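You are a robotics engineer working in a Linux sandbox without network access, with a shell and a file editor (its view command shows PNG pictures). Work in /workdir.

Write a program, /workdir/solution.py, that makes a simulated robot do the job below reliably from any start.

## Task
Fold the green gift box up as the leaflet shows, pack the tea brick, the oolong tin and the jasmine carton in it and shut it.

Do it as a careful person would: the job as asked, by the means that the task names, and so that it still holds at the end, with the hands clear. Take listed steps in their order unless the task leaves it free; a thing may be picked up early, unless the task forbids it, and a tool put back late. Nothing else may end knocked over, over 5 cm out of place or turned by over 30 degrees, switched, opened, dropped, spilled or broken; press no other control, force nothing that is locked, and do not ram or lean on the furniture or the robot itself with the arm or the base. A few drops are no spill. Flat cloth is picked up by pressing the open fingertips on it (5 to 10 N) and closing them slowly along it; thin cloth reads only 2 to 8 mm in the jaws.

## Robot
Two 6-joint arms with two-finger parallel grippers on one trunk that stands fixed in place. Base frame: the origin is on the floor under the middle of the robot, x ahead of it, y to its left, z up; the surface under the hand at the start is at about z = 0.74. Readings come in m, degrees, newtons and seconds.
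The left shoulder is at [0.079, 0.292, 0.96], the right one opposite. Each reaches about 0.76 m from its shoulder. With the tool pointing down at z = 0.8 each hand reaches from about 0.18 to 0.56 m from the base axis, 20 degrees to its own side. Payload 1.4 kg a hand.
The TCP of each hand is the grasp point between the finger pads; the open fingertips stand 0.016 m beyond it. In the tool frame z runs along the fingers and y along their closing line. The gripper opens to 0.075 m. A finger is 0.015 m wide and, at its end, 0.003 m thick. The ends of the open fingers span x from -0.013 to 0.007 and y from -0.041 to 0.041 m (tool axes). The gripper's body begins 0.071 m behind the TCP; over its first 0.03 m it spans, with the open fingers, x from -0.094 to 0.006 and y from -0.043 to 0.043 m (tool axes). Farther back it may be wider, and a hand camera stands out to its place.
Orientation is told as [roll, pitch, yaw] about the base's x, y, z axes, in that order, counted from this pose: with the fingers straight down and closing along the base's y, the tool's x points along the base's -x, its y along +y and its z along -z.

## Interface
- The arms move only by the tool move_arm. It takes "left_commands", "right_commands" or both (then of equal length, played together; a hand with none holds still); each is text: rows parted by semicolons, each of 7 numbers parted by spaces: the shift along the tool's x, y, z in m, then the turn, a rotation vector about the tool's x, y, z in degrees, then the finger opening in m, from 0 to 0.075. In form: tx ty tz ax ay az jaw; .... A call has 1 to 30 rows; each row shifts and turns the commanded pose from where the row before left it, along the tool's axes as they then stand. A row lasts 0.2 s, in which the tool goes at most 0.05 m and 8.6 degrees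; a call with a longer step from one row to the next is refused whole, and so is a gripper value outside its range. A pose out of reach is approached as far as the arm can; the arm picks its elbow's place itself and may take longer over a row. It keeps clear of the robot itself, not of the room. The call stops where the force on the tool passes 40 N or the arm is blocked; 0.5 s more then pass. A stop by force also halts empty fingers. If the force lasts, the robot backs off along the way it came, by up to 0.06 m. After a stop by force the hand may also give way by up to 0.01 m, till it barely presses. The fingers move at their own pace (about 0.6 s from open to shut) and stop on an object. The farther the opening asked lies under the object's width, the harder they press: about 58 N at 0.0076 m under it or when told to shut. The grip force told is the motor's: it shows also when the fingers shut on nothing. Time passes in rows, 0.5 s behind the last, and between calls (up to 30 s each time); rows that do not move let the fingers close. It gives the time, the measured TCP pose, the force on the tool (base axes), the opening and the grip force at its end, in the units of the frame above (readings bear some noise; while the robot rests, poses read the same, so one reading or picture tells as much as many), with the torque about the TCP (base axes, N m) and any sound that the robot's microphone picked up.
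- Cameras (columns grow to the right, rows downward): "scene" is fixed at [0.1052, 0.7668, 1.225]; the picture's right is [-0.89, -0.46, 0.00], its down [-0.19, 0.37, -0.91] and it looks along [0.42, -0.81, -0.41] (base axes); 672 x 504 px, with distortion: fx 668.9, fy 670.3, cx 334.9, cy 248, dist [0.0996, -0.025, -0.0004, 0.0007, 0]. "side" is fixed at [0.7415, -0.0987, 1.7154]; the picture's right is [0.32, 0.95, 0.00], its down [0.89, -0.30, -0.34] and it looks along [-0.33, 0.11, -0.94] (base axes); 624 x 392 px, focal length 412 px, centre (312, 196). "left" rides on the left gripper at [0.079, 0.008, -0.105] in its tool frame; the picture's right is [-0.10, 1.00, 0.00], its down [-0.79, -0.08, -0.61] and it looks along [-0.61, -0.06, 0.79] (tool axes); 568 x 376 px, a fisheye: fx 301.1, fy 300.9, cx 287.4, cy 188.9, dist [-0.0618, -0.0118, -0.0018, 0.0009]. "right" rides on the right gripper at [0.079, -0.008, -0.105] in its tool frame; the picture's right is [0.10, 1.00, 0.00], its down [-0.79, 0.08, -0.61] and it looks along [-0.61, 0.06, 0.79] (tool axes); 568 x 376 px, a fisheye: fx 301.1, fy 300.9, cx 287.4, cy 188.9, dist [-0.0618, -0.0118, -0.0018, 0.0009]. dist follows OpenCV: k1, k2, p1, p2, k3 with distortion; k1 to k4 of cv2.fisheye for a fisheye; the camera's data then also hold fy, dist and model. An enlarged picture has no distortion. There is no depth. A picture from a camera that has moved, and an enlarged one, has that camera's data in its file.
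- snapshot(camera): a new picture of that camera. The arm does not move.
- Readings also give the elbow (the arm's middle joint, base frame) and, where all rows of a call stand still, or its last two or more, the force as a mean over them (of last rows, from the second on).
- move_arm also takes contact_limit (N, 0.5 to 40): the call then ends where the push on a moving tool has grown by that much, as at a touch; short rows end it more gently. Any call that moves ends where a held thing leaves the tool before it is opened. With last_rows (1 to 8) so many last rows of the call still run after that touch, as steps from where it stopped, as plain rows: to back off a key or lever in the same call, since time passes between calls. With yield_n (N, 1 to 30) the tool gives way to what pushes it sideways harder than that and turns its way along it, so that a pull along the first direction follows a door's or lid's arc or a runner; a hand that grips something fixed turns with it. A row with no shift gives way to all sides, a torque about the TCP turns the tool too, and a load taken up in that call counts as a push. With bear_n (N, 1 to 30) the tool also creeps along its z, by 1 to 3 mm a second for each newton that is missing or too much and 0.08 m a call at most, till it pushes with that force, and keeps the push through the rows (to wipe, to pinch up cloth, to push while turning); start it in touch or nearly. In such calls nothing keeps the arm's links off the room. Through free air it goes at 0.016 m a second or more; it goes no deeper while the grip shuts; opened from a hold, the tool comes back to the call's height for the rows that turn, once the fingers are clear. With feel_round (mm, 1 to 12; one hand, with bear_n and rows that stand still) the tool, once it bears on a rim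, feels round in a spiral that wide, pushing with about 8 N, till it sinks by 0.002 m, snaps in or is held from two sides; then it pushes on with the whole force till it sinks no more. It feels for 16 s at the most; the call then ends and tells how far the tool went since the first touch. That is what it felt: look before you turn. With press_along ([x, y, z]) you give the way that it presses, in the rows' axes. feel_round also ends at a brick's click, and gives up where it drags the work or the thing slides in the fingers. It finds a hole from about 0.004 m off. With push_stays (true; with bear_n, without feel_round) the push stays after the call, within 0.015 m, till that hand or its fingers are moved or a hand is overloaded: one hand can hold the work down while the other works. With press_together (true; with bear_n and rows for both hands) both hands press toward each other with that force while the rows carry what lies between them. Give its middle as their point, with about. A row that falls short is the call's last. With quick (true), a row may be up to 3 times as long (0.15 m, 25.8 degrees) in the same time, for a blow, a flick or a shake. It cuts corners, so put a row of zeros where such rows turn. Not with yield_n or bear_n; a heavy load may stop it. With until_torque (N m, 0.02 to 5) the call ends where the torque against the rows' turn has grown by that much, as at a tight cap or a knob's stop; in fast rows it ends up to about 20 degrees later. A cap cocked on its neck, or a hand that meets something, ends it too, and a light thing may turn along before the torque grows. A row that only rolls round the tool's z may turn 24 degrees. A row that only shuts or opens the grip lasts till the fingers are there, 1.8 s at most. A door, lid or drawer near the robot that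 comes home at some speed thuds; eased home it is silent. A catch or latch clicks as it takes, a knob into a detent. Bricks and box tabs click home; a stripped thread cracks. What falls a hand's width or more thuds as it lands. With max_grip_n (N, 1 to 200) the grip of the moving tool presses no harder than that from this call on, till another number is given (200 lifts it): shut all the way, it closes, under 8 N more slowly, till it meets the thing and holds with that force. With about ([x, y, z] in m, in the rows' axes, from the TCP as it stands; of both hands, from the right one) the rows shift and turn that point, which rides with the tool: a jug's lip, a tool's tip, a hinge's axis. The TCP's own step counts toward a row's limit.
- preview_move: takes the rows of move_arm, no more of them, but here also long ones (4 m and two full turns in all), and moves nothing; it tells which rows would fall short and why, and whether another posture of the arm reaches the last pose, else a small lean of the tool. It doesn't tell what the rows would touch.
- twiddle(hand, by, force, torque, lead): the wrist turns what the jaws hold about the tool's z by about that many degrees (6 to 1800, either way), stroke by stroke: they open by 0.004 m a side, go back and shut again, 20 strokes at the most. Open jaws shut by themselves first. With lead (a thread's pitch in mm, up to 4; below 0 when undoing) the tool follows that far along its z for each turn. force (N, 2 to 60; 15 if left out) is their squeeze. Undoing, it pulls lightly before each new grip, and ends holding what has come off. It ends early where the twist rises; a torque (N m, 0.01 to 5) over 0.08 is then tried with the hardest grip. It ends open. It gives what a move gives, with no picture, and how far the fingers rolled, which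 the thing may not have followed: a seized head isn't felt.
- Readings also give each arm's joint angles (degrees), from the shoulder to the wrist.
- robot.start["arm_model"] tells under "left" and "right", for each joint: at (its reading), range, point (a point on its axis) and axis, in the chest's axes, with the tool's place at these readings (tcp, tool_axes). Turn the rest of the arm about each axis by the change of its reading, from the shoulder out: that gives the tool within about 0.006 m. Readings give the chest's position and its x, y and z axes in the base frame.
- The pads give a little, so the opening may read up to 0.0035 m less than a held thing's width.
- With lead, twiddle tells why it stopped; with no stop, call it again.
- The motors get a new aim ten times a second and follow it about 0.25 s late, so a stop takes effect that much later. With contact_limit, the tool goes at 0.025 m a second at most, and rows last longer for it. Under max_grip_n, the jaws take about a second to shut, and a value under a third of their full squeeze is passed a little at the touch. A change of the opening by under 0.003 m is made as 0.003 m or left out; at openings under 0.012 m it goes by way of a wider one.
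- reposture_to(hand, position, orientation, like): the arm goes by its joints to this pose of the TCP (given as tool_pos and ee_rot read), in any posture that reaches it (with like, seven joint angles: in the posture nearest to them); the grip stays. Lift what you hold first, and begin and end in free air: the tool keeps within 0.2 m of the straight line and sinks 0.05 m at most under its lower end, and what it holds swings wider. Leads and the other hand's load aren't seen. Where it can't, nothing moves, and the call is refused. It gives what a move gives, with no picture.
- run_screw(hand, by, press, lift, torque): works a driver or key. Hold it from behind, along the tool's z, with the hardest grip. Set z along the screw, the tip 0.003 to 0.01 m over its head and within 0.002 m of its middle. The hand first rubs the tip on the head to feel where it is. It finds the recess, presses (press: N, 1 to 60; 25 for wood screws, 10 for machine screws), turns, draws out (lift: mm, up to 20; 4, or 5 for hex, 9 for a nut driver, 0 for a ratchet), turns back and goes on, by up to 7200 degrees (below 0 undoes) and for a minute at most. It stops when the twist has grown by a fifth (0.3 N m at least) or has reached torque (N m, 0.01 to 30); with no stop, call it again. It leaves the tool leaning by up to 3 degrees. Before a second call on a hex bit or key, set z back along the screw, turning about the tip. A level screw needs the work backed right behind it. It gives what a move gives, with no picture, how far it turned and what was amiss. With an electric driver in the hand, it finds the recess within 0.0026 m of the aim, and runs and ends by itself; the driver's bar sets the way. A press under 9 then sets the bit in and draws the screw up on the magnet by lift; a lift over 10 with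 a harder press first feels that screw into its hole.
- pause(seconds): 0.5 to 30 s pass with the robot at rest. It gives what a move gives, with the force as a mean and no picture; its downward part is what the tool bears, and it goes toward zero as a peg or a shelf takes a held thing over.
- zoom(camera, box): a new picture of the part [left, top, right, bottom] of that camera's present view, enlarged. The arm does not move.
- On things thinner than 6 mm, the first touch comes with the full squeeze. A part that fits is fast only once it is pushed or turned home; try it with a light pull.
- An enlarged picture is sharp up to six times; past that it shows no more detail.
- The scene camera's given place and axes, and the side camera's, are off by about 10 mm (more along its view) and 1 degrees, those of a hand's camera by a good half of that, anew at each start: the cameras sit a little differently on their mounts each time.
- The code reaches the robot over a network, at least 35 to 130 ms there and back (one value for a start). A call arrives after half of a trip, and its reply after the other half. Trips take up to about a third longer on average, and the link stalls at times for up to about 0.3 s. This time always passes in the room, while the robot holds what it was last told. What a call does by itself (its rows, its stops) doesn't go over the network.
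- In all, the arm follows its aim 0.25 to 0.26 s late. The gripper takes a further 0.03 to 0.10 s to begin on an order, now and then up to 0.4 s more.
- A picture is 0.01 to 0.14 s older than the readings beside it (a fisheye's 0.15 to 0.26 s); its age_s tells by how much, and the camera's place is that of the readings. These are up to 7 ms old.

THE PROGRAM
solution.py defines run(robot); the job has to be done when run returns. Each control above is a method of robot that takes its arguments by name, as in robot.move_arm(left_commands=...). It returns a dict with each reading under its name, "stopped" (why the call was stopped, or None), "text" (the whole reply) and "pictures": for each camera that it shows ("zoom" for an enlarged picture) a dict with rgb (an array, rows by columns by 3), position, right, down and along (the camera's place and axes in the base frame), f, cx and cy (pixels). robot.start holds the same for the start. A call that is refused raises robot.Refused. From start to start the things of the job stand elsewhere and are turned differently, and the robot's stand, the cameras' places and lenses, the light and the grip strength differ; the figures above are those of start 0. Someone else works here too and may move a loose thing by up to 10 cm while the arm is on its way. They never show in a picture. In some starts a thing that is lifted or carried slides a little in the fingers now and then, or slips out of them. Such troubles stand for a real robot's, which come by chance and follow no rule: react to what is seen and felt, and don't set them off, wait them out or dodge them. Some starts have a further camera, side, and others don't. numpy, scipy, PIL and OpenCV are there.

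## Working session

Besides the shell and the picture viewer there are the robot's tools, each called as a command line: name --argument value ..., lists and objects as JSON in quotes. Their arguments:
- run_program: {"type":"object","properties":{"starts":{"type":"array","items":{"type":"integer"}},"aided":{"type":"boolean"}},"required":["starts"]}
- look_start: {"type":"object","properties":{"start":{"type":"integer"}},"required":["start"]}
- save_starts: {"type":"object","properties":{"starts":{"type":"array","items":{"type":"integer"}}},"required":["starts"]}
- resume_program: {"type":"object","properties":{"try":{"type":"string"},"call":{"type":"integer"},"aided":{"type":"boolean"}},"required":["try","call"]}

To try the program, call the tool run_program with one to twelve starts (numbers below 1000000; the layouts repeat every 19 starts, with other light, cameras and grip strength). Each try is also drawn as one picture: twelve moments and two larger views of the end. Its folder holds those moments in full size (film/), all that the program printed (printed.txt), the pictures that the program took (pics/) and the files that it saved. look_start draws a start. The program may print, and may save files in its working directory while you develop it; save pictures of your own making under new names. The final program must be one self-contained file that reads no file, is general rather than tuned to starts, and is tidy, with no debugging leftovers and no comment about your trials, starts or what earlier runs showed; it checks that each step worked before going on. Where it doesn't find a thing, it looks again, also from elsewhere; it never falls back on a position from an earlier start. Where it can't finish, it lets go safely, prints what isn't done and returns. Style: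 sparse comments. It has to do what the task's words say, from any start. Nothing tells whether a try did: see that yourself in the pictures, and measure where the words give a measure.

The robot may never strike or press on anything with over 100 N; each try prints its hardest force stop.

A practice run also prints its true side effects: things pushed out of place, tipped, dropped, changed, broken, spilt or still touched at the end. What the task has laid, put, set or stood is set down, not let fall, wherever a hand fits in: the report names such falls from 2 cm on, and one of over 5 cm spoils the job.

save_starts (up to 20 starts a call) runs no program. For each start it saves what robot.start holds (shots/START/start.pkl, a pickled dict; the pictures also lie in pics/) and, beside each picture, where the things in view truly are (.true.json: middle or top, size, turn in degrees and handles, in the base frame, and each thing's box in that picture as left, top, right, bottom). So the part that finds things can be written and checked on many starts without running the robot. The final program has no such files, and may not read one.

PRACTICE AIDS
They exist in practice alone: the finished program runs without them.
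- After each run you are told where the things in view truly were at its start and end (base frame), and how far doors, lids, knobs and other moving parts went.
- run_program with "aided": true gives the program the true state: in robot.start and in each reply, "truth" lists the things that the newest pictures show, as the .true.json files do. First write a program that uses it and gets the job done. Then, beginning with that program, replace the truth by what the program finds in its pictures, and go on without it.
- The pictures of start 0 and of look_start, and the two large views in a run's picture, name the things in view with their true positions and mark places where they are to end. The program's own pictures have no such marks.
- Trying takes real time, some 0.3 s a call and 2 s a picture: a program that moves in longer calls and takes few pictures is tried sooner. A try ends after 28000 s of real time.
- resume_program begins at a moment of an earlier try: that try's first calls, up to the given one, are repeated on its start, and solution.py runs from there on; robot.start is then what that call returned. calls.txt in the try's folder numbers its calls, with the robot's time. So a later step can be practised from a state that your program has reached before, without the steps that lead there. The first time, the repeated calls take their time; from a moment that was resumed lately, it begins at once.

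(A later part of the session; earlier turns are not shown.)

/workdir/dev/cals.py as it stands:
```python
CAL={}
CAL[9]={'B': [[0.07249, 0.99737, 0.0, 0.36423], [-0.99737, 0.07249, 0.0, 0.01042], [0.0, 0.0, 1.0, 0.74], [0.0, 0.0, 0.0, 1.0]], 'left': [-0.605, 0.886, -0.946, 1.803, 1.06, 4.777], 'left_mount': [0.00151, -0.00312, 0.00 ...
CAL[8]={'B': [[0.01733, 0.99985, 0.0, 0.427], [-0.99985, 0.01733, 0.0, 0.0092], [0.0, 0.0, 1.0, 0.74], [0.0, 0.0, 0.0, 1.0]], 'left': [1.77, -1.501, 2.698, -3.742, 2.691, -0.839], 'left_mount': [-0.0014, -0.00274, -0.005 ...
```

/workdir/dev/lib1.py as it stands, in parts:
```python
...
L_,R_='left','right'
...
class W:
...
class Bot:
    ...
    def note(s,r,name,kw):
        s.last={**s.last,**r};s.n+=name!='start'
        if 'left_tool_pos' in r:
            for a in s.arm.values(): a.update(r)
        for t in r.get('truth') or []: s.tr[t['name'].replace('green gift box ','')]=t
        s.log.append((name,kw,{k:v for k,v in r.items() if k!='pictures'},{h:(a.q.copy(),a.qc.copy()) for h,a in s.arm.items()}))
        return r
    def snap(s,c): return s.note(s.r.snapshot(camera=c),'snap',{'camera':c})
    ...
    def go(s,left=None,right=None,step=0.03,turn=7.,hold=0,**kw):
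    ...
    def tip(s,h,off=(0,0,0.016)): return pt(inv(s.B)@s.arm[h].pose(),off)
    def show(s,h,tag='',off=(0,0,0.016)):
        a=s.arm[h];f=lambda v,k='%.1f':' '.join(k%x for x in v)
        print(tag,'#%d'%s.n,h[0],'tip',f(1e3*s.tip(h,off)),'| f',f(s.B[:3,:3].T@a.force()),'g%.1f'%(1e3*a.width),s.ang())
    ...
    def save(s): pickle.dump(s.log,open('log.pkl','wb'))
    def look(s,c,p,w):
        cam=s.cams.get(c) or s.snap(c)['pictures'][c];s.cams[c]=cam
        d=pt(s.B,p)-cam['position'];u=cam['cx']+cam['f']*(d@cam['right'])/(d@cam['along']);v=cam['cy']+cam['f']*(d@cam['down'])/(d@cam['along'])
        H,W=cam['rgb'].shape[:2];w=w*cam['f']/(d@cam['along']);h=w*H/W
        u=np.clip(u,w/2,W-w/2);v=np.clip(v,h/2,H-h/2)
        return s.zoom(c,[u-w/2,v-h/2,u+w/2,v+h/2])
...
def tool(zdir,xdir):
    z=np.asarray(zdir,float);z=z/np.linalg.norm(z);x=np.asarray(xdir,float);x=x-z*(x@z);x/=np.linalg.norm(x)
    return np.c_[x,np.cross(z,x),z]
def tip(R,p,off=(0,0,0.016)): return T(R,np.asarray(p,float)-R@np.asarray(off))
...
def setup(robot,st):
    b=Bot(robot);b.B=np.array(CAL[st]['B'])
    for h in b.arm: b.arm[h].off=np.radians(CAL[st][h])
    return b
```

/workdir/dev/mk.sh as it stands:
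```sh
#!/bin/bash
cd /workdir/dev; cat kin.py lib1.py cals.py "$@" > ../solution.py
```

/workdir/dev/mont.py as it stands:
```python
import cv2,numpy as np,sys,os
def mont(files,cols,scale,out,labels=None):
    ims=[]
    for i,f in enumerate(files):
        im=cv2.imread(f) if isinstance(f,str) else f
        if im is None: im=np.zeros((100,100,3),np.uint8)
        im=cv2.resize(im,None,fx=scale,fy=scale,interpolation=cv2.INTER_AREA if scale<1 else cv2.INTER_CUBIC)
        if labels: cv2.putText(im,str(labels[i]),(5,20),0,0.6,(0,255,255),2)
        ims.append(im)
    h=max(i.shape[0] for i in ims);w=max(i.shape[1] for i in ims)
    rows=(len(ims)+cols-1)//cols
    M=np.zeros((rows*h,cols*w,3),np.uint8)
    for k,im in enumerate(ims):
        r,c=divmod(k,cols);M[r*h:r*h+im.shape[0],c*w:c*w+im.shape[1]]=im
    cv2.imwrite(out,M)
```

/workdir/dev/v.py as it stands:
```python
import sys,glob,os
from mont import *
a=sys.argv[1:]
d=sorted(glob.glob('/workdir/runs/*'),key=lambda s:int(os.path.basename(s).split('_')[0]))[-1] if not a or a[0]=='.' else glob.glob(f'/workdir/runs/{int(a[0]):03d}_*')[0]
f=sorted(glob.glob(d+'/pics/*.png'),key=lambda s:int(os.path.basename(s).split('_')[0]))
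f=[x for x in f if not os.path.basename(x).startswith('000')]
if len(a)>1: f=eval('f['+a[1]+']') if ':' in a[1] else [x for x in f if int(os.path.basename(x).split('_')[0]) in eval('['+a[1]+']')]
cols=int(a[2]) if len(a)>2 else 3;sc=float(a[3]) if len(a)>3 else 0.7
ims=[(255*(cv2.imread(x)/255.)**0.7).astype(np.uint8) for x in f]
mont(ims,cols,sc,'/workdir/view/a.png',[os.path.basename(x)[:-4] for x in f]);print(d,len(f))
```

View /workdir/view/a.png

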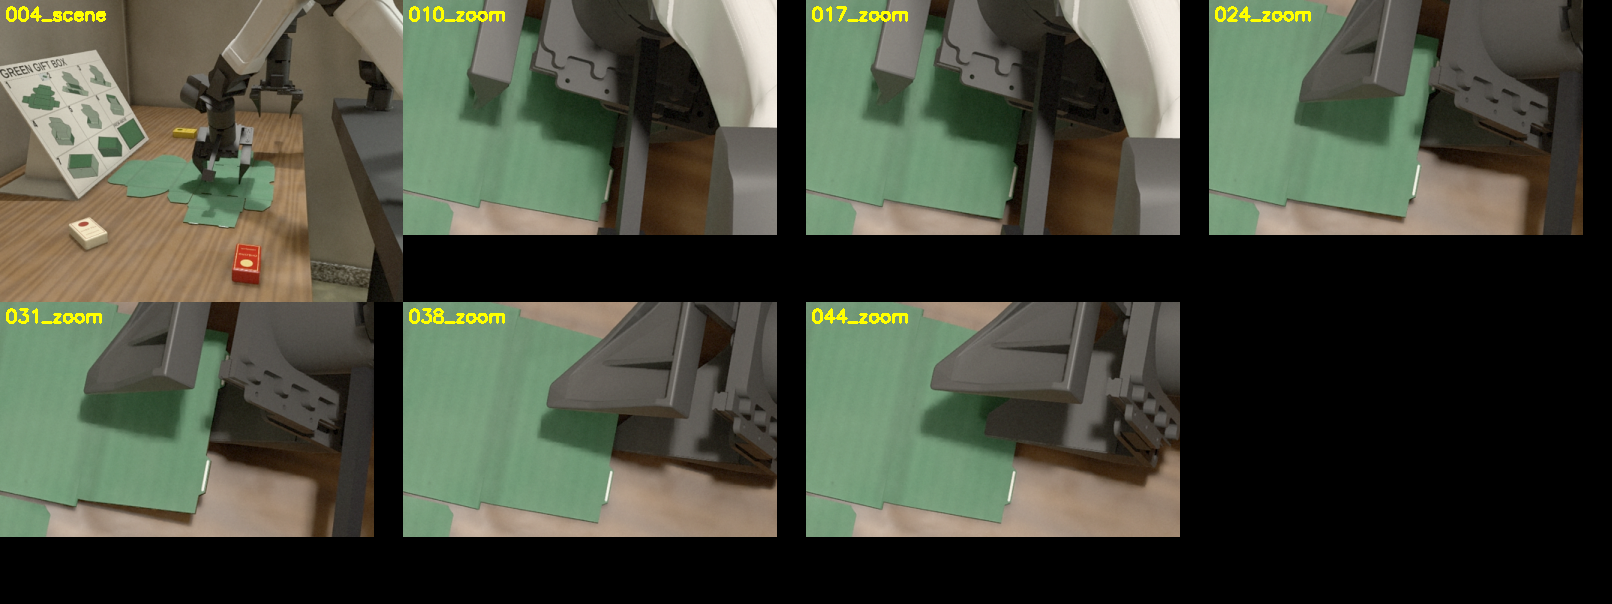

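```bash
cd /workdir/dev; cat > e6.py <<'E'
def run(robot):
    b=setup(robot,8)
    RL=tool([0.7,0,-1],[-1,0,0]);hp=[-0.06,0.01,0.003];x=0.06
    def RR(tilt): t=np.radians(tilt);return tool([0,np.sin(t),-np.cos(t)],[1,0,0])
    R=RR(28);sg=-np.sign(R[1,1]);o=(0,sg*0.0375,0.016)
    b.go(left=W(tip(RL,[-0.06,0,0.1]),jaw=0.0),right=W(tip(R,[x,-0.12,0.1],o),jaw=0.075))
    b.go(left=[tip(RL,[-0.06,0,0.015]),tip(RL,hp),W(tip(RL,hp),[0,0,-18])],right=tip(R,[x,-0.122,0.015],o),step=0.01);b.show(L_)
    b.snap(L_);b.snap(R_)
    b.go(right=W(tip(R,[x,-0.12,0.0],o),[0,0,-2],at=o),step=0.005);b.show(R_,'',o)
    for f in (2,4,5):
        b.go(right=W(tip(R,[x,-0.1115,0.0],o),[0,f,-1.5],at=o),step=0.005);b.show(R_,f,o)
    b.snap(R_)
    b.look('scene',[x,-0.11,0.01],0.15)
    for fz in (0,1,2,3):
        b.go(right=W(tip(R,[x,-0.1115,0.0],o),[0,5,fz],at=o),step=0.005);b.show(R_,fz,o)
    b.look('scene',[0,-0.03,0.02],0.35)
    def at(a,tilt=10,r=0.04):
        t=np.radians(a);return tip(RR(tilt),[x,-0.054-r*np.cos(t)-0.0015*np.sin(t),0.0015+r*np.sin(t)-0.0015*np.cos(t)],o)
    for a in (30,45,60,75,90,75,60,45,30,60,90,105,120,100,80,60,90,120,135,150,120,100,80):
        b.go(right=at(a,max(10,40-a/3) if a<100 else 10+(a-100)*0.6),step=0.006);b.show(R_,a,o)
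    b.look('scene',[0,-0.03,0.02],0.35);b.snap('scene')
    for i in range(3): b.note(robot.pause(seconds=20),'pause',{});b.show(R_)
    b.save()
E
./mk.sh e6.py
```

```text
(no output)
```

run_program --starts '[8]' --aided true

```text
start 8: the program ran to its end; ended at 105 s after 43 calls; force stops 0; side effects: gift box is still touched; picture: runs/010_start8/film.png
truly, at the start (base frame, m): green gift box middle [0.427, 0.009, 0.741], turned -89.0 degrees; tea brick middle [0.618, 0.309, 0.75], turned -127.0 degrees; green gift box inside top [0.431, 0.009, 0.743], turned -89.0 degrees; oolong tin middle [0.34, 0.336, 0.751], turned 2.0 degrees; jasmine carton middle [0.609, -0.303, 0.751], turned -91.0 degrees; green gift box left inner wall middle [0.424, 0.196, 0.741], turned to 0.0 degrees (shut 90.0, open 0.0); green gift box left front ear middle [0.343, 0.121, 0.741], turned to -0.0 degrees (shut 90.0, open 0.0); green gift box left wall top middle [0.424, 0.164, 0.741], turned to 0.0 degrees (shut 90.0, open 0.0); green gift box left outer wall middle [0.425, 0.132, 0.741], turned to -0.0 degrees (shut 90.0, open 0.0); green gift box right front ear middle [0.347, -0.106, 0.741], turned to -0.0 degrees (shut 90.0, open 0.0); green gift box right outer wall middle [0.429, -0.113, 0.741], turned to -0.0 degrees (shut 90.0, open 0.0); green gift box right wall top middle [0.43, -0.146, 0.741], turned to 0.0 degrees (shut 90.0, open 0.0); green gift box front wall middle [0.344, 0.008, 0.741], turned to 0.0 degrees (shut 90.0, open 0.0); green gift box right inner wall middle [0.43, -0.177, 0.741], turned to 0.0 degrees (shut 90.0, open 0.0); green gift box left back ear middle [0.507, 0.124, 0.741], turned to 0.0 degrees (shut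 90.0, open 0.0); green gift box right back ear middle [0.511, -0.103, 0.741], turned to 0.0 degrees (shut 90.0, open 0.0)
truly, at the end (base frame, m): green gift box middle [0.429, 0.009, 0.741], turned -88.0 degrees; tea brick middle [0.618, 0.309, 0.75], turned -127.0 degrees; green gift box inside top [0.433, 0.009, 0.743], turned -88.0 degrees; oolong tin middle [0.34, 0.336, 0.751], turned 2.0 degrees; jasmine carton middle [0.609, -0.303, 0.751], turned -91.0 degrees; green gift box left outer wall middle [0.425, 0.131, 0.742], turned to 0.0 degrees (shut 90.0, open 0.0); green gift box left back ear middle [0.507, 0.125, 0.742], turned to 0.0 degrees (shut 90.0, open 0.0); green gift box left wall top middle [0.424, 0.164, 0.742], turned to -0.0 degrees (shut 90.0, open 0.0); green gift box right outer wall middle [0.433, -0.113, 0.742], turned to 0.2 degrees (shut 90.0, open 0.0); green gift box left front ear middle [0.343, 0.12, 0.742], turned to 0.0 degrees (shut 90.0, open 0.0); green gift box front wall middle [0.346, 0.006, 0.742], turned to 0.0 degrees (shut 90.0, open 0.0); green gift box back wall middle [0.512, 0.012, 0.741], turned to 0.0 degrees (shut 90.0, open 0.0); green gift box right front ear middle [0.351, -0.107, 0.742], turned to -0.0 degrees (shut 90.0, open 0.0); green gift box left inner wall middle [0.423, 0.196, 0.742], turned to -0.0 degrees (shut 90.0, open 0.0); green gift box right wall top middle [0.434, -0.146, 0.742], turned to -0.0 degrees (shut 90.0, open 0.0); green gift box right back ear middle [0.514, -0.102, 0.742], turned to 0.0 degrees (shut 90.0, open 0.0)
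truly, parts that move: green gift box left inner wall turns from 90 (shut) to 0 (open) degrees: 0 at the start, 0 to 0 on the way, -0 at the end; green gift box left front ear turns from 90 (shut) to 0 (open) degrees: -0 at the start, -0 to -0 on the way, 0 at the end; green gift box left wall top turns from 90 (shut) to 0 (open) degrees: 0 at the start, 0 to 0 on the way, -0 at the end; green gift box left outer wall turns from 90 (shut) to 0 (open) degrees: -0 at the start, -0 to -0 on the way, 0 at the end; green gift box right front ear turns from 90 (shut) to 0 (open) degrees: -0 at the start, -0 to -0 on the way, -0 at the end; green gift box right outer wall turns from 90 (shut) to 0 (open) degrees: -0 at the start, -0 to 0.2 on the way, 0.2 at the end; green gift box right wall top turns from 90 (shut) to 0 (open) degrees: 0 at the start, 0 to 0 on the way, -0 at the end; green gift box front wall turns from 90 (shut) to 0 (open) degrees: 0 at the start, 0 to 0 on the way, 0 at the end
 #2 l tip -64.1 4.5 1.8 | f 1.0 -0.9 -18.0 g0.0 
 #5 r tip 61.1 -122.4 0.5 | f 0.2 1.2 -2.5 g75.0 
2 #6 r tip 58.8 -108.2 1.5 | f 0.3 1.6 -1.2 g75.0 
4 #7 r tip 59.2 -107.6 1.3 | f 0.1 3.5 -1.0 g75.0 
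5 #8 r tip 58.8 -106.9 1.1 | f 0.2 4.1 -0.5 g75.0 
0 #11 r tip 58.9 -106.2 1.3 | f -0.0 3.9 0.7 g75.0 
1 #12 r tip 58.1 -105.3 1.9 | f 0.1 3.6 1.5 g75.0 BOX 0 1 1 y1 t0 
2 #13 r tip 52.8 -89.0 11.0 | f -0.2 1.3 0.9 g75.0 BOX 0 2 1 y1 t0 
3 #14 r tip 49.7 -82.3 16.6 | f -0.0 0.4 0.6 g75.0 BOX 0 2 1 y1 t0 
30 #16 r tip 61.1 -90.6 18.0 | f -0.3 -0.4 0.7 g75.0 BOX 0 2 1 y1 t0 
45 #17 r tip 60.3 -83.3 28.5 | f -0.0 -0.5 0.1 g75.0 BOX 0 2 1 y1 t0 
60 #18 r tip 60.3 -75.3 37.1 | f 0.1 -0.0 -0.7 g75.0 BOX 0 2 1 y1 t0 
75 #19 r tip 59.4 -67.0 41.8 | f 0.3 0.2 -0.9 g75.0 BOX 0 2 1 y1 t0 
90 #20 r tip 58.4 -56.6 48.1 | f 0.4 0.8 -2.8 g75.0 BOX 0 2 1 y1 t0 
75 #21 r tip 56.8 -59.5 41.2 | f 0.4 -0.9 0.2 g75.0 BOX 0 2 1 y1 t0 
60 #22 r tip 59.7 -74.2 33.9 | f 0.0 -0.5 1.0 g75.0 BOX 0 2 1 y1 t0 
45 #23 r tip 60.6 -83.5 27.4 | f -0.1 -0.2 0.7 g75.0 BOX 0 2 1 y1 t0 
30 #24 r tip 60.8 -90.3 17.7 | f -0.2 -0.5 1.1 g75.0 BOX 0 2 1 y1 t0 
60 #25 r tip 59.4 -75.5 36.3 | f 0.2 -0.2 -0.4 g75.0 BOX 0 2 1 y1 t0 
90 #26 r tip 58.6 -56.0 47.4 | f 0.4 0.5 -2.4 g75.0 BOX 0 2 1 y1 t0 
105 #27 r tip 57.4 -45.1 46.1 | f 0.5 1.0 -2.2 g75.0 BOX 0 2 1 y1 t0 
120 #28 r tip 56.4 -32.5 37.6 | f 0.5 -0.3 0.2 g75.0 BOX 0 2 1 y1 t0 
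100 #29 r tip 57.8 -49.2 48.7 | f 0.5 0.7 -3.0 g75.0 BOX 0 2 1 y1 t0 
80 #30 r tip 55.0 -52.4 42.2 | f 0.3 -1.1 0.3 g75.0 BOX 0 2 1 y1 t0 
60 #31 r tip 59.6 -73.1 33.9 | f -0.0 -0.8 1.1 g75.0 BOX 0 2 1 y1 t0 
90 #32 r tip 58.3 -55.6 48.0 | f 0.3 0.7 -2.8 g75.0 BOX 0 2 1 y1 t0 
120 #33 r tip 57.6 -37.4 37.6 | f 0.5 0.7 -0.5 g75.0 BOX 0 2 1 y1 t0 
135 #34 r tip 58.9 -23.3 30.4 | f 0.0 -1.1 1.0 g75.0 BOX 0 2 1 y1 t0 
150 #35 r tip 57.4 -15.3 26.4 | f -0.1 -0.1 -0.4 g75.0 BOX 0 2 1 y1 t0 
120 #36 r tip 59.3 -35.1 37.4 | f 0.1 -0.2 -0.2 g75.0 BOX 0 2 1 y1 t0 
100 #37 r tip 57.4 -50.0 48.9 | f 0.5 1.0 -3.2 g75.0 BOX 0 2 1 y1 t0 
80 #38 r tip 53.8 -51.0 41.3 | f 0.5 -1.4 0.9 g75.0 BOX 0 2 1 y1 t0 
 #41 r tip 55.0 -15.6 50.8 | f 0.6 -1.4 1.0 g75.0 BOX 0 2 1 y1 t0 
 #42 r tip 55.2 -16.1 50.9 | f 0.5 -1.4 0.9 g75.0 BOX 0 2 1 y1 t0 
 #43 r tip 55.3 -16.3 50.9 | f 0.5 -1.3 0.9 g75.0 BOX 0 2 1 y1 t0
```

```bash
cd /workdir/dev; python3 v.py . : 4 0.7
```

```text
/workdir/runs/010_start8 7
```

View /workdir/view/a.png

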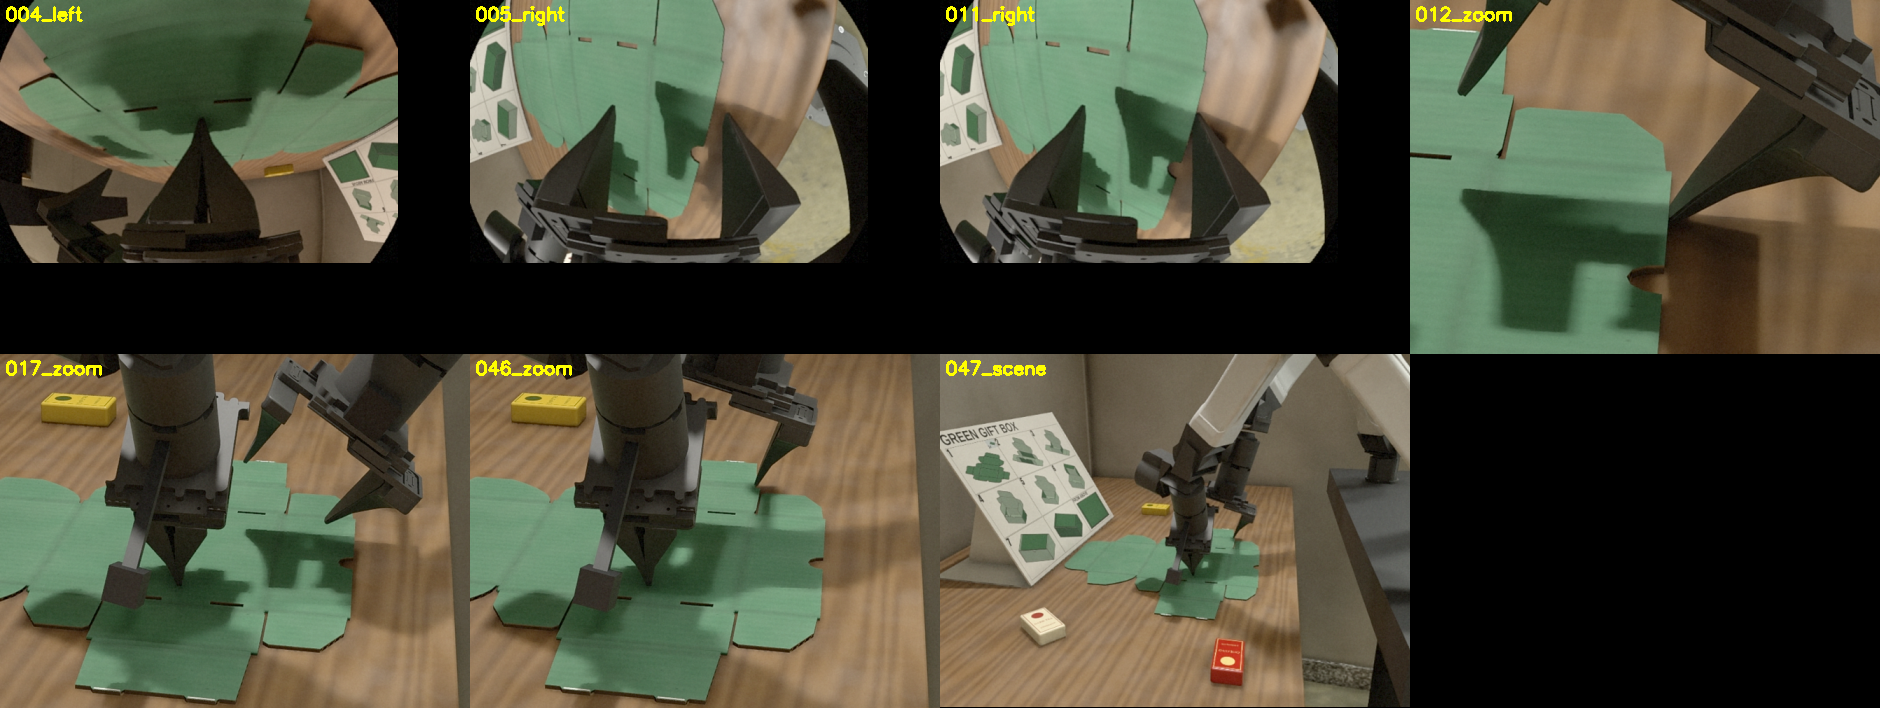

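```bash
cd /workdir/dev; cat > e7.py <<'E'
def run(robot):
    b=setup(robot,8)
    RL=tool([0.6,-0.2,-1],[-1,0,0]);hp=[0.01,0.045,0.003];x=0.04
    def RR(tilt): t=np.radians(tilt);return tool([0,np.sin(t),-np.cos(t)],[1,0,0])
    R=RR(28);sg=-np.sign(R[1,1]);o=(0,sg*0.0375,0.016)
    b.go(left=W(tip(RL,[0.01,0.045,0.1]),jaw=0.0),right=W(tip(R,[x,-0.12,0.06],o),jaw=0.075))
    b.go(left=[tip(RL,[0.01,0.045,0.015]),tip(RL,hp),W(tip(RL,hp),[0,0,-25])],step=0.01);b.show(L_)
    b.snap('scene')
    for tilt in (8,20,35,45):
        R=RR(tilt)
        b.go(right=[tip(R,[x,-0.122,0.02],o),W(tip(R,[x,-0.12,0.0],o),[0,0,-4],at=o)],step=0.008);b.show(R_,'tilt %d'%tilt,o)
        for f in (4,8):
            b.go(right=W(tip(R,[x,-0.1115,0.0],o),[0,f,-4],at=o),step=0.005);b.show(R_,f,o)
        b.look('scene',[x,-0.11,0.01],0.1)
        for fz in (0,2,3,4):
            b.go(right=W(tip(R,[x,-0.1115,0.0],o),[0,8,fz],at=o),step=0.005);b.show(R_,fz,o)
            if b.tip(R_,o)[2]>0.01: break
        b.go(right=tip(R,[x,-0.125,0.02],o),step=0.01);b.show(R_,'out',o)
    b.save()
E
./mk.sh e7.py
```

```text
(no output)
```

run_program --starts '[8]' --aided true

```text
start 8: the program ran to its end; ended at 45 s after 34 calls; force stops 0; side effects: gift box is still touched; picture: runs/011_start8/film.png
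truly, at the start (base frame, m): green gift box middle [0.427, 0.009, 0.741], turned -89.0 degrees; tea brick middle [0.618, 0.309, 0.75], turned -127.0 degrees; green gift box inside top [0.431, 0.009, 0.743], turned -89.0 degrees; oolong tin middle [0.34, 0.336, 0.751], turned 2.0 degrees; jasmine carton middle [0.609, -0.303, 0.751], turned -91.0 degrees; green gift box left inner wall middle [0.424, 0.196, 0.741], turned to 0.0 degrees (shut 90.0, open 0.0); green gift box left front ear middle [0.343, 0.121, 0.741], turned to -0.0 degrees (shut 90.0, open 0.0); green gift box left wall top middle [0.424, 0.164, 0.741], turned to 0.0 degrees (shut 90.0, open 0.0); green gift box left outer wall middle [0.425, 0.132, 0.741], turned to -0.0 degrees (shut 90.0, open 0.0); green gift box right front ear middle [0.347, -0.106, 0.741], turned to -0.0 degrees (shut 90.0, open 0.0); green gift box right outer wall middle [0.429, -0.113, 0.741], turned to -0.0 degrees (shut 90.0, open 0.0); green gift box right wall top middle [0.43, -0.146, 0.741], turned to 0.0 degrees (shut 90.0, open 0.0); green gift box front wall middle [0.344, 0.008, 0.741], turned to 0.0 degrees (shut 90.0, open 0.0); green gift box right inner wall middle [0.43, -0.177, 0.741], turned to 0.0 degrees (shut 90.0, open 0.0); green gift box left back ear middle [0.507, 0.124, 0.741], turned to 0.0 degrees (shut 90.0, open 0.0); green gift box right back ear middle [0.511, -0.103, 0.741], turned to 0.0 degrees (shut 90.0, open 0.0)
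truly, at the end (base frame, m): green gift box middle [0.429, 0.008, 0.741], turned -88.0 degrees; tea brick middle [0.618, 0.309, 0.75], turned -127.0 degrees; green gift box inside top [0.433, 0.008, 0.743], turned -88.0 degrees; oolong tin middle [0.34, 0.336, 0.751], turned 2.0 degrees; jasmine carton middle [0.609, -0.303, 0.751], turned -91.0 degrees; green gift box back wall middle [0.513, 0.011, 0.742], turned to 0.1 degrees (shut 90.0, open 0.0); green gift box front wall middle [0.347, 0.005, 0.742], turned to -0.0 degrees (shut 90.0, open 0.0); green gift box right front ear middle [0.352, -0.108, 0.742], turned to 0.0 degrees (shut 90.0, open 0.0); green gift box left back ear middle [0.507, 0.125, 0.742], turned to 0.0 degrees (shut 90.0, open 0.0); green gift box lid middle [0.594, 0.014, 0.742], turned to -0.1 degrees (shut 90.0, open 0.0); green gift box right back ear middle [0.515, -0.102, 0.742], turned to 0.0 degrees (shut 90.0, open 0.0); green gift box left outer wall middle [0.425, 0.131, 0.742], turned to 0.0 degrees (shut 90.0, open 0.0); green gift box right outer wall middle [0.434, -0.114, 0.742], turned to 0.0 degrees (shut 90.0, open 0.0); green gift box left lid wing middle [0.59, 0.118, 0.742], turned to 0.0 degrees (shut 90.0, open 0.0); green gift box right lid wing middle [0.598, -0.089, 0.742], turned to -0.0 degrees (shut 90.0, open 0.0); green gift box left front ear middle [0.344, 0.119, 0.742], turned to -0.0 degrees (shut 90.0, open 0.0)
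truly, parts that move: green gift box left inner wall turns from 90 (shut) to 0 (open) degrees: 0 at the start, 0 to 0 on the way, 0 at the end; green gift box left front ear turns from 90 (shut) to 0 (open) degrees: -0 at the start, -0 to -0 on the way, -0 at the end; green gift box left wall top turns from 90 (shut) to 0 (open) degrees: 0 at the start, 0 to 0 on the way, -0 at the end; green gift box left outer wall turns from 90 (shut) to 0 (open) degrees: -0 at the start, -0 to -0 on the way, 0 at the end; green gift box right front ear turns from 90 (shut) to 0 (open) degrees: -0 at the start, -0 to -0 on the way, 0 at the end; green gift box right outer wall turns from 90 (shut) to 0 (open) degrees: -0 at the start, -0 to -0 on the way, 0 at the end; green gift box right wall top turns from 90 (shut) to 0 (open) degrees: 0 at the start, 0 to 0 on the way, -0 at the end; green gift box front wall turns from 90 (shut) to 0 (open) degrees: 0 at the start, 0 to 2.7 on the way, -0 at the end
t hand out of reach, approached as far as the arm can: row 1 (row 1: the arm would meet the other arm; short by 0.008 m and 3.0 degrees)']
tilt 8 #4 r tip 38.5 -119.6 61.9 | f 0.0 0.0 0.0 g75.0 
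TEXT #5 ['right hand out of reach, approached as far as the arm can: row 1 (row 1: the arm would meet the other arm; short by 0.005 m and 1.0 degrees)']
4 #5 r tip 38.5 -119.7 61.9 | f 0.0 0.0 0.0 g75.0 
TEXT #6 ['right hand out of reach, approached as far as the arm can: row 1 (row 1: the arm would meet the other arm; short by 0.005 m and 1.0 degrees)']
8 #6 r tip 38.5 -119.7 61.8 | f 0.0 0.0 0.0 g75.0 
TEXT #8 ['right hand out of reach, approached as far as the arm can: row 1 (row 1: the arm would meet the other arm; short by 0.004 m and 1.0 degrees)']
0 #8 r tip 38.5 -119.7 61.8 | f 0.0 0.0 0.0 g75.0 
TEXT #9 ['right hand out of reach, approached as far as the arm can: row 1 (row 1: the arm would meet the other arm; short by 0.009 m and 3.0 degrees)']
out #9 r tip 38.6 -119.7 61.8 | f 0.0 0.0 0.0 g75.0 
tilt 20 #10 r tip 42.6 -126.3 0.2 | f -0.0 1.8 -5.1 g75.0 
4 #11 r tip 37.7 -107.1 0.6 | f 0.4 3.7 -3.0 g75.0 
8 #12 r tip 37.3 -105.9 0.7 | f 0.3 7.6 -3.1 g75.0 
0 #14 r tip 37.1 -105.4 1.2 | f 0.1 7.0 0.4 g75.0 
2 #15 r tip 37.6 -105.1 1.2 | f 0.0 6.7 2.3 g75.0 
3 #16 r tip 38.3 -104.6 2.2 | f -0.1 6.6 2.8 g75.0 FW=1
4 #17 r tip 39.0 -103.5 2.9 | f -0.3 6.4 3.3 g75.0 BOX 0 2 2 y1 t0 FW=1
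out #18 r tip 40.8 -123.2 16.1 | f -0.5 -1.4 2.1 g75.0 BOX 0 2 1 y1 t0 FW=1
tilt 35 #19 r tip 43.6 -125.9 1.0 | f 0.1 3.0 -5.9 g74.8 BOX 0 2 1 y1 t0 FW=1
4 #20 r tip 38.8 -105.3 1.3 | f 0.4 2.1 -2.0 g75.0 BOX 0 2 1 y1 t0 FW=1
8 #21 r tip 38.4 -104.5 1.5 | f 0.2 6.4 -1.9 g75.0 BOX 1 2 1 y1 t0 FW=1
0 #23 r tip 38.2 -103.9 2.1 | f 0.2 5.8 1.5 g75.0 BOX 1 2 2 y1 t0 FW=1
2 #24 r tip 38.3 -103.8 3.1 | f 0.1 6.0 2.5 g75.0 BOX 1 2 2 y1 t0 FW=1
3 #25 r tip 38.4 -103.2 4.3 | f -0.0 6.1 2.8 g75.0 BOX 1 2 2 y1 t0 FW=2
4 #26 r tip 38.7 -102.8 5.1 | f -0.2 6.2 3.2 g75.0 BOX 1 2 2 y1 t0 FW=3
out #27 r tip 41.9 -124.7 16.5 | f -0.3 -1.8 1.7 g75.0 BOX 1 2 1 y1 t0 FW=1
tilt 45 #28 r tip 43.3 -125.1 1.6 | f -0.1 4.0 -6.1 g74.8 BOX 1 2 1 y1 t0 FW=1
4 #29 r tip 39.5 -106.4 2.6 | f 0.4 2.0 -2.5 g75.0 BOX 1 2 1 y1 t0 FW=1
8 #30 r tip 39.7 -103.7 3.0 | f 0.3 5.0 -1.5 g75.0 BOX 1 2 1 y1 t0 FW=1
0 #32 r tip 39.3 -103.1 4.0 | f 0.3 4.6 1.3 g75.0 BOX 1 2 1 y1 t0 FW=1
2 #33 r tip 36.3 -88.5 17.1 | f -0.1 1.9 1.2 g75.0 BOX 1 2 1 y1 t0 
out #34 r tip 41.7 -124.5 16.7 | f -0.2 -2.2 1.3 g75.0 BOX 1 2 1 y1 t0
```

```bash
cd /workdir/dev; python3 v.py . 1: 4 0.7
```

```text
/workdir/runs/011_start8 4
```

View /workdir/view/a.png

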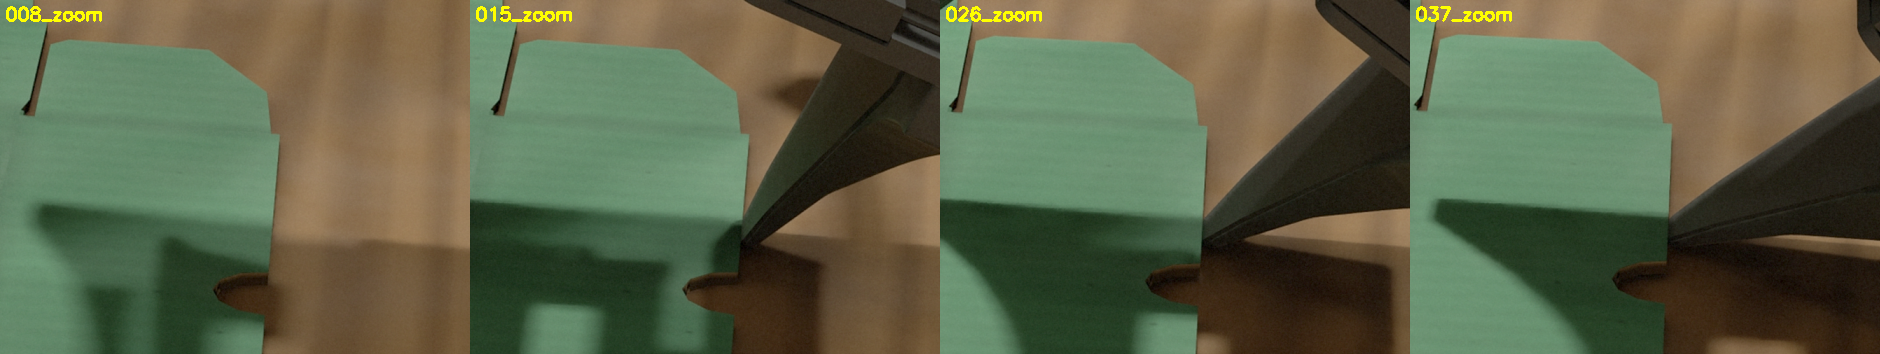

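```bash
cd /workdir/dev; cat > e8.py <<'E'
def run(robot):
    b=setup(robot,8)
    RL=tool([0.8,-0.2,-1],[-1,0,0]);hp=[-0.03,0.03,0.003];x=0.04
    def RR(tilt): t=np.radians(tilt);return tool([-0.0,np.sin(t),-np.cos(t)],[1,0,0])
    R=RR(22);sg=-np.sign(R[1,1]);o=(0,sg*0.0375,0.016)
    b.go(left=W(tip(RL,[-0.03,0.03,0.1]),jaw=0.0),right=W(tip(R,[x,-0.12,0.06],o),jaw=0.075))
    b.go(left=[tip(RL,[-0.03,0.03,0.015]),tip(RL,hp),W(tip(RL,hp),[0,0,-28])],step=0.01);b.show(L_)
    b.snap('scene')
    b.go(right=[tip(R,[x,-0.122,0.02],o),W(tip(R,[x,-0.12,0.0],o),[0,0,-4],at=o),W(tip(R,[x,-0.1115,0.0],o),[0,8,-4],at=o)],step=0.008);b.show(R_,'',o)
    def at(a,tilt=22,r=0.0575,fr=0,ft=0):
        t=np.radians(a);e=np.array([0,-np.cos(t),np.sin(t)]);n=np.array([0,np.sin(t),np.cos(t)])
        return W(tip(RR(tilt),np.array([x,-0.054,0.0015])+r*e-0.0015*n,o),-fr*e+ft*n,at=o)
    for a,fr in ((0,8),(4,8),(8,8),(12,8),(16,7),(22,6),(30,5),(40,3),(50,1)):
        b.go(right=at(a,fr=fr,ft=3),step=0.005);b.show(R_,a,o)
    b.look('scene',[0,-0.03,0.02],0.35)
    for a in (45,30,15,30,60,75,90,75,60,45,60,90,105,120,100,80,60,90,120,135,150,120,100,80,60):
        b.go(right=at(a,22 if a<100 else 22+(a-100)*0.5,0.045),step=0.006);b.show(R_,a,o)
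    b.look('scene',[0,-0.03,0.02],0.35);b.snap('scene')
    for i in range(3): b.note(robot.pause(seconds=20),'pause',{});b.show(R_)
    b.save()
E
./mk.sh e8.py
```

```text
(no output)
```

run_program --starts '[8]' --aided true

```text
start 8: the program ran to its end; ended at 112 s after 44 calls; force stops 0; side effects: gift box is still touched; picture: runs/012_start8/film.png
truly, at the start (base frame, m): green gift box middle [0.427, 0.009, 0.741], turned -89.0 degrees; tea brick middle [0.618, 0.309, 0.75], turned -127.0 degrees; green gift box inside top [0.431, 0.009, 0.743], turned -89.0 degrees; oolong tin middle [0.34, 0.336, 0.751], turned 2.0 degrees; jasmine carton middle [0.609, -0.303, 0.751], turned -91.0 degrees; green gift box left inner wall middle [0.424, 0.196, 0.741], turned to 0.0 degrees (shut 90.0, open 0.0); green gift box left front ear middle [0.343, 0.121, 0.741], turned to -0.0 degrees (shut 90.0, open 0.0); green gift box left wall top middle [0.424, 0.164, 0.741], turned to 0.0 degrees (shut 90.0, open 0.0); green gift box left outer wall middle [0.425, 0.132, 0.741], turned to -0.0 degrees (shut 90.0, open 0.0); green gift box right front ear middle [0.347, -0.106, 0.741], turned to -0.0 degrees (shut 90.0, open 0.0); green gift box right outer wall middle [0.429, -0.113, 0.741], turned to -0.0 degrees (shut 90.0, open 0.0); green gift box right wall top middle [0.43, -0.146, 0.741], turned to 0.0 degrees (shut 90.0, open 0.0); green gift box front wall middle [0.344, 0.008, 0.741], turned to 0.0 degrees (shut 90.0, open 0.0); green gift box right inner wall middle [0.43, -0.177, 0.741], turned to 0.0 degrees (shut 90.0, open 0.0); green gift box left back ear middle [0.507, 0.124, 0.741], turned to 0.0 degrees (shut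 90.0, open 0.0); green gift box right back ear middle [0.511, -0.103, 0.741], turned to 0.0 degrees (shut 90.0, open 0.0)
truly, at the end (base frame, m): green gift box middle [0.429, 0.008, 0.741], turned -88.0 degrees; tea brick middle [0.618, 0.309, 0.75], turned -127.0 degrees; green gift box inside top [0.433, 0.009, 0.743], turned -88.0 degrees; oolong tin middle [0.34, 0.336, 0.751], turned 2.0 degrees; jasmine carton middle [0.609, -0.303, 0.751], turned -91.0 degrees; green gift box back wall middle [0.512, 0.011, 0.741], turned to 0.1 degrees (shut 90.0, open 0.0); green gift box front wall middle [0.346, 0.005, 0.742], turned to 0.3 degrees (shut 90.0, open 0.0); green gift box left back ear middle [0.506, 0.125, 0.742], turned to 0.1 degrees (shut 90.0, open 0.0); green gift box left outer wall middle [0.424, 0.131, 0.742], turned to 0.1 degrees (shut 90.0, open 0.0); green gift box right front ear middle [0.351, -0.108, 0.742], turned to -0.0 degrees (shut 90.0, open 0.0); green gift box left wall top middle [0.423, 0.163, 0.742], turned to -0.0 degrees (shut 90.0, open 0.0); green gift box right outer wall middle [0.433, -0.114, 0.742], turned to 0.1 degrees (shut 90.0, open 0.0); green gift box lid middle [0.593, 0.014, 0.742], turned to -0.0 degrees (shut 90.0, open 0.0); green gift box left front ear middle [0.343, 0.119, 0.742], turned to 0.0 degrees (shut 90.0, open 0.0); green gift box left lid wing middle [0.59, 0.117, 0.742], turned to 0.0 degrees (shut 90.0, open 0.0); green gift box right wall top middle [0.435, -0.146, 0.742], turned to -0.0 degrees (shut 90.0, open 0.0)
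truly, parts that move: green gift box left inner wall turns from 90 (shut) to 0 (open) degrees: 0 at the start, 0 to 0 on the way, -0 at the end; green gift box left front ear turns from 90 (shut) to 0 (open) degrees: -0 at the start, -0 to -0 on the way, 0 at the end; green gift box left wall top turns from 90 (shut) to 0 (open) degrees: 0 at the start, 0 to 0 on the way, -0 at the end; green gift box left outer wall turns from 90 (shut) to 0 (open) degrees: -0 at the start, -0 to 0.1 on the way, 0.1 at the end; green gift box right front ear turns from 90 (shut) to 0 (open) degrees: -0 at the start, -0 to -0 on the way, -0 at the end; green gift box right outer wall turns from 90 (shut) to 0 (open) degrees: -0 at the start, -0 to 0.2 on the way, 0.1 at the end; green gift box right wall top turns from 90 (shut) to 0 (open) degrees: 0 at the start, 0 to 0 on the way, -0 at the end; green gift box front wall turns from 90 (shut) to 0 (open) degrees: 0 at the start, 0 to 0.3 on the way, 0.3 at the end

4 #6 r tip 23.2 -60.6 26.3 | f 0.1 -0.1 1.2 g75.0 BOX 1 2 1 y1 t0 
8 #7 r tip 22.8 -59.6 29.6 | f 0.3 -0.7 1.4 g75.0 BOX 1 2 1 y1 t0 
12 #8 r tip 22.9 -59.1 32.0 | f 0.3 -1.1 1.6 g75.0 BOX 1 2 1 y1 t0 
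16 #9 r tip 27.5 -62.9 33.6 | f -0.1 -1.0 1.2 g75.0 BOX 1 2 1 y1 t0 
22 #10 r tip 30.6 -67.7 34.6 | f -0.4 -1.2 1.4 g75.0 BOX 1 2 1 y1 t0 
30 #11 r tip 30.5 -70.6 39.6 | f -0.1 -0.7 0.9 g75.0 BOX 1 2 1 y1 t0 
40 #12 r tip 33.6 -74.4 44.0 | f -0.2 -0.8 1.1 g75.0 BOX 1 2 1 y1 t0 
50 #13 r tip 34.6 -73.3 50.2 | f -0.2 -0.8 1.1 g75.0 BOX 1 2 1 y1 t0 
45 #15 r tip 38.3 -85.3 35.2 | f 0.2 0.3 -1.2 g75.0 BOX 1 2 1 y1 t0 
30 #16 r tip 39.7 -92.1 25.6 | f 0.1 0.4 -1.1 g75.0 BOX 1 2 1 y1 t0 
15 #17 r tip 39.3 -95.7 14.0 | f 0.1 0.2 -0.7 g75.0 BOX 1 2 1 y1 t0 
30 #18 r tip 41.0 -95.1 18.5 | f -0.1 -0.9 1.9 g75.0 BOX 1 2 1 y1 t0 
60 #19 r tip 41.7 -79.3 34.7 | f -0.3 -1.0 1.9 g75.0 BOX 1 2 1 y1 t0 
75 #20 r tip 39.5 -67.3 43.7 | f -0.0 -0.4 0.2 g75.0 BOX 1 2 1 y1 t0 
90 #21 r tip 38.4 -54.8 48.2 | f 0.1 0.0 -0.7 g75.0 BOX 1 2 1 y1 t0 
75 #22 r tip 43.2 -67.8 40.8 | f -0.5 -0.6 1.5 g75.0 BOX 1 2 1 y1 t0 
60 #23 r tip 41.0 -78.6 37.2 | f -0.2 -0.3 1.1 g75.0 BOX 1 2 1 y1 t0 
45 #24 r tip 40.9 -87.3 30.3 | f -0.1 -0.1 1.0 g75.0 BOX 1 2 1 y1 t0 
60 #25 r tip 40.0 -79.8 35.9 | f 0.0 -0.5 1.4 g75.0 BOX 1 2 1 y1 t0 
90 #26 r tip 38.5 -55.7 47.4 | f 0.1 0.0 -0.6 g75.0 BOX 1 2 1 y1 t0 
105 #27 r tip 38.2 -46.3 47.1 | f 0.2 1.1 -1.2 g75.0 BOX 1 2 1 y1 t0 
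120 #28 r tip 41.4 -34.4 37.3 | f -0.2 -0.4 1.3 g75.0 BOX 1 2 1 y1 t0 
100 #29 r tip 37.9 -47.3 46.7 | f 0.3 -0.4 -0.2 g75.0 BOX 1 2 1 y1 t0 
80 #30 r tip 40.9 -64.0 42.3 | f -0.1 -0.6 1.4 g75.0 BOX 1 2 1 y1 t0 
60 #31 r tip 40.3 -78.7 36.3 | f 0.0 -0.5 1.6 g75.0 BOX 1 2 1 y1 t0 
90 #32 r tip 38.1 -56.3 47.0 | f 0.1 0.1 -0.5 g75.0 BOX 1 2 1 y1 t0 
120 #33 r tip 39.7 -33.8 39.8 | f 0.0 0.1 0.4 g75.0 BOX 1 2 1 y1 t0 
135 #34 r tip 38.4 -22.1 36.1 | f 0.0 0.7 -0.4 g75.0 BOX 1 2 1 y1 t0 
150 #35 r tip 38.3 -15.6 26.6 | f 0.2 0.7 -0.3 g75.0 BOX 1 2 1 y1 t0 
120 #36 r tip 40.2 -33.9 37.2 | f -0.3 -1.0 1.1 g75.0 BOX 1 2 1 y1 t0 
100 #37 r tip 38.9 -47.3 46.2 | f 0.2 -0.5 0.0 g75.0 BOX 1 2 1 y1 t0 
80 #38 r tip 40.4 -62.8 42.6 | f -0.3 -0.4 1.2 g75.0 BOX 1 2 1 y1 t0 
60 #39 r tip 40.4 -78.8 36.3 | f -0.1 -0.2 1.4 g75.0 BOX 1 2 1 y1 t0 
 #42 r tip 40.4 -44.0 49.9 | f -0.1 -0.2 1.4 g75.0 BOX 1 2 1 y1 t0 
 #43 r tip 40.4 -44.1 50.2 | f -0.1 -0.1 1.3 g75.0 BOX 1 2 1 y1 t0 
 #44 r tip 40.3 -44.3 50.7 | f -0.1 -0.1 1.0 g75.0 BOX 1 2 1 y1 t0
```

```bash
cd /workdir/dev; python3 v.py . 1: 4 0.8
```

```text
/workdir/runs/012_start8 3
```

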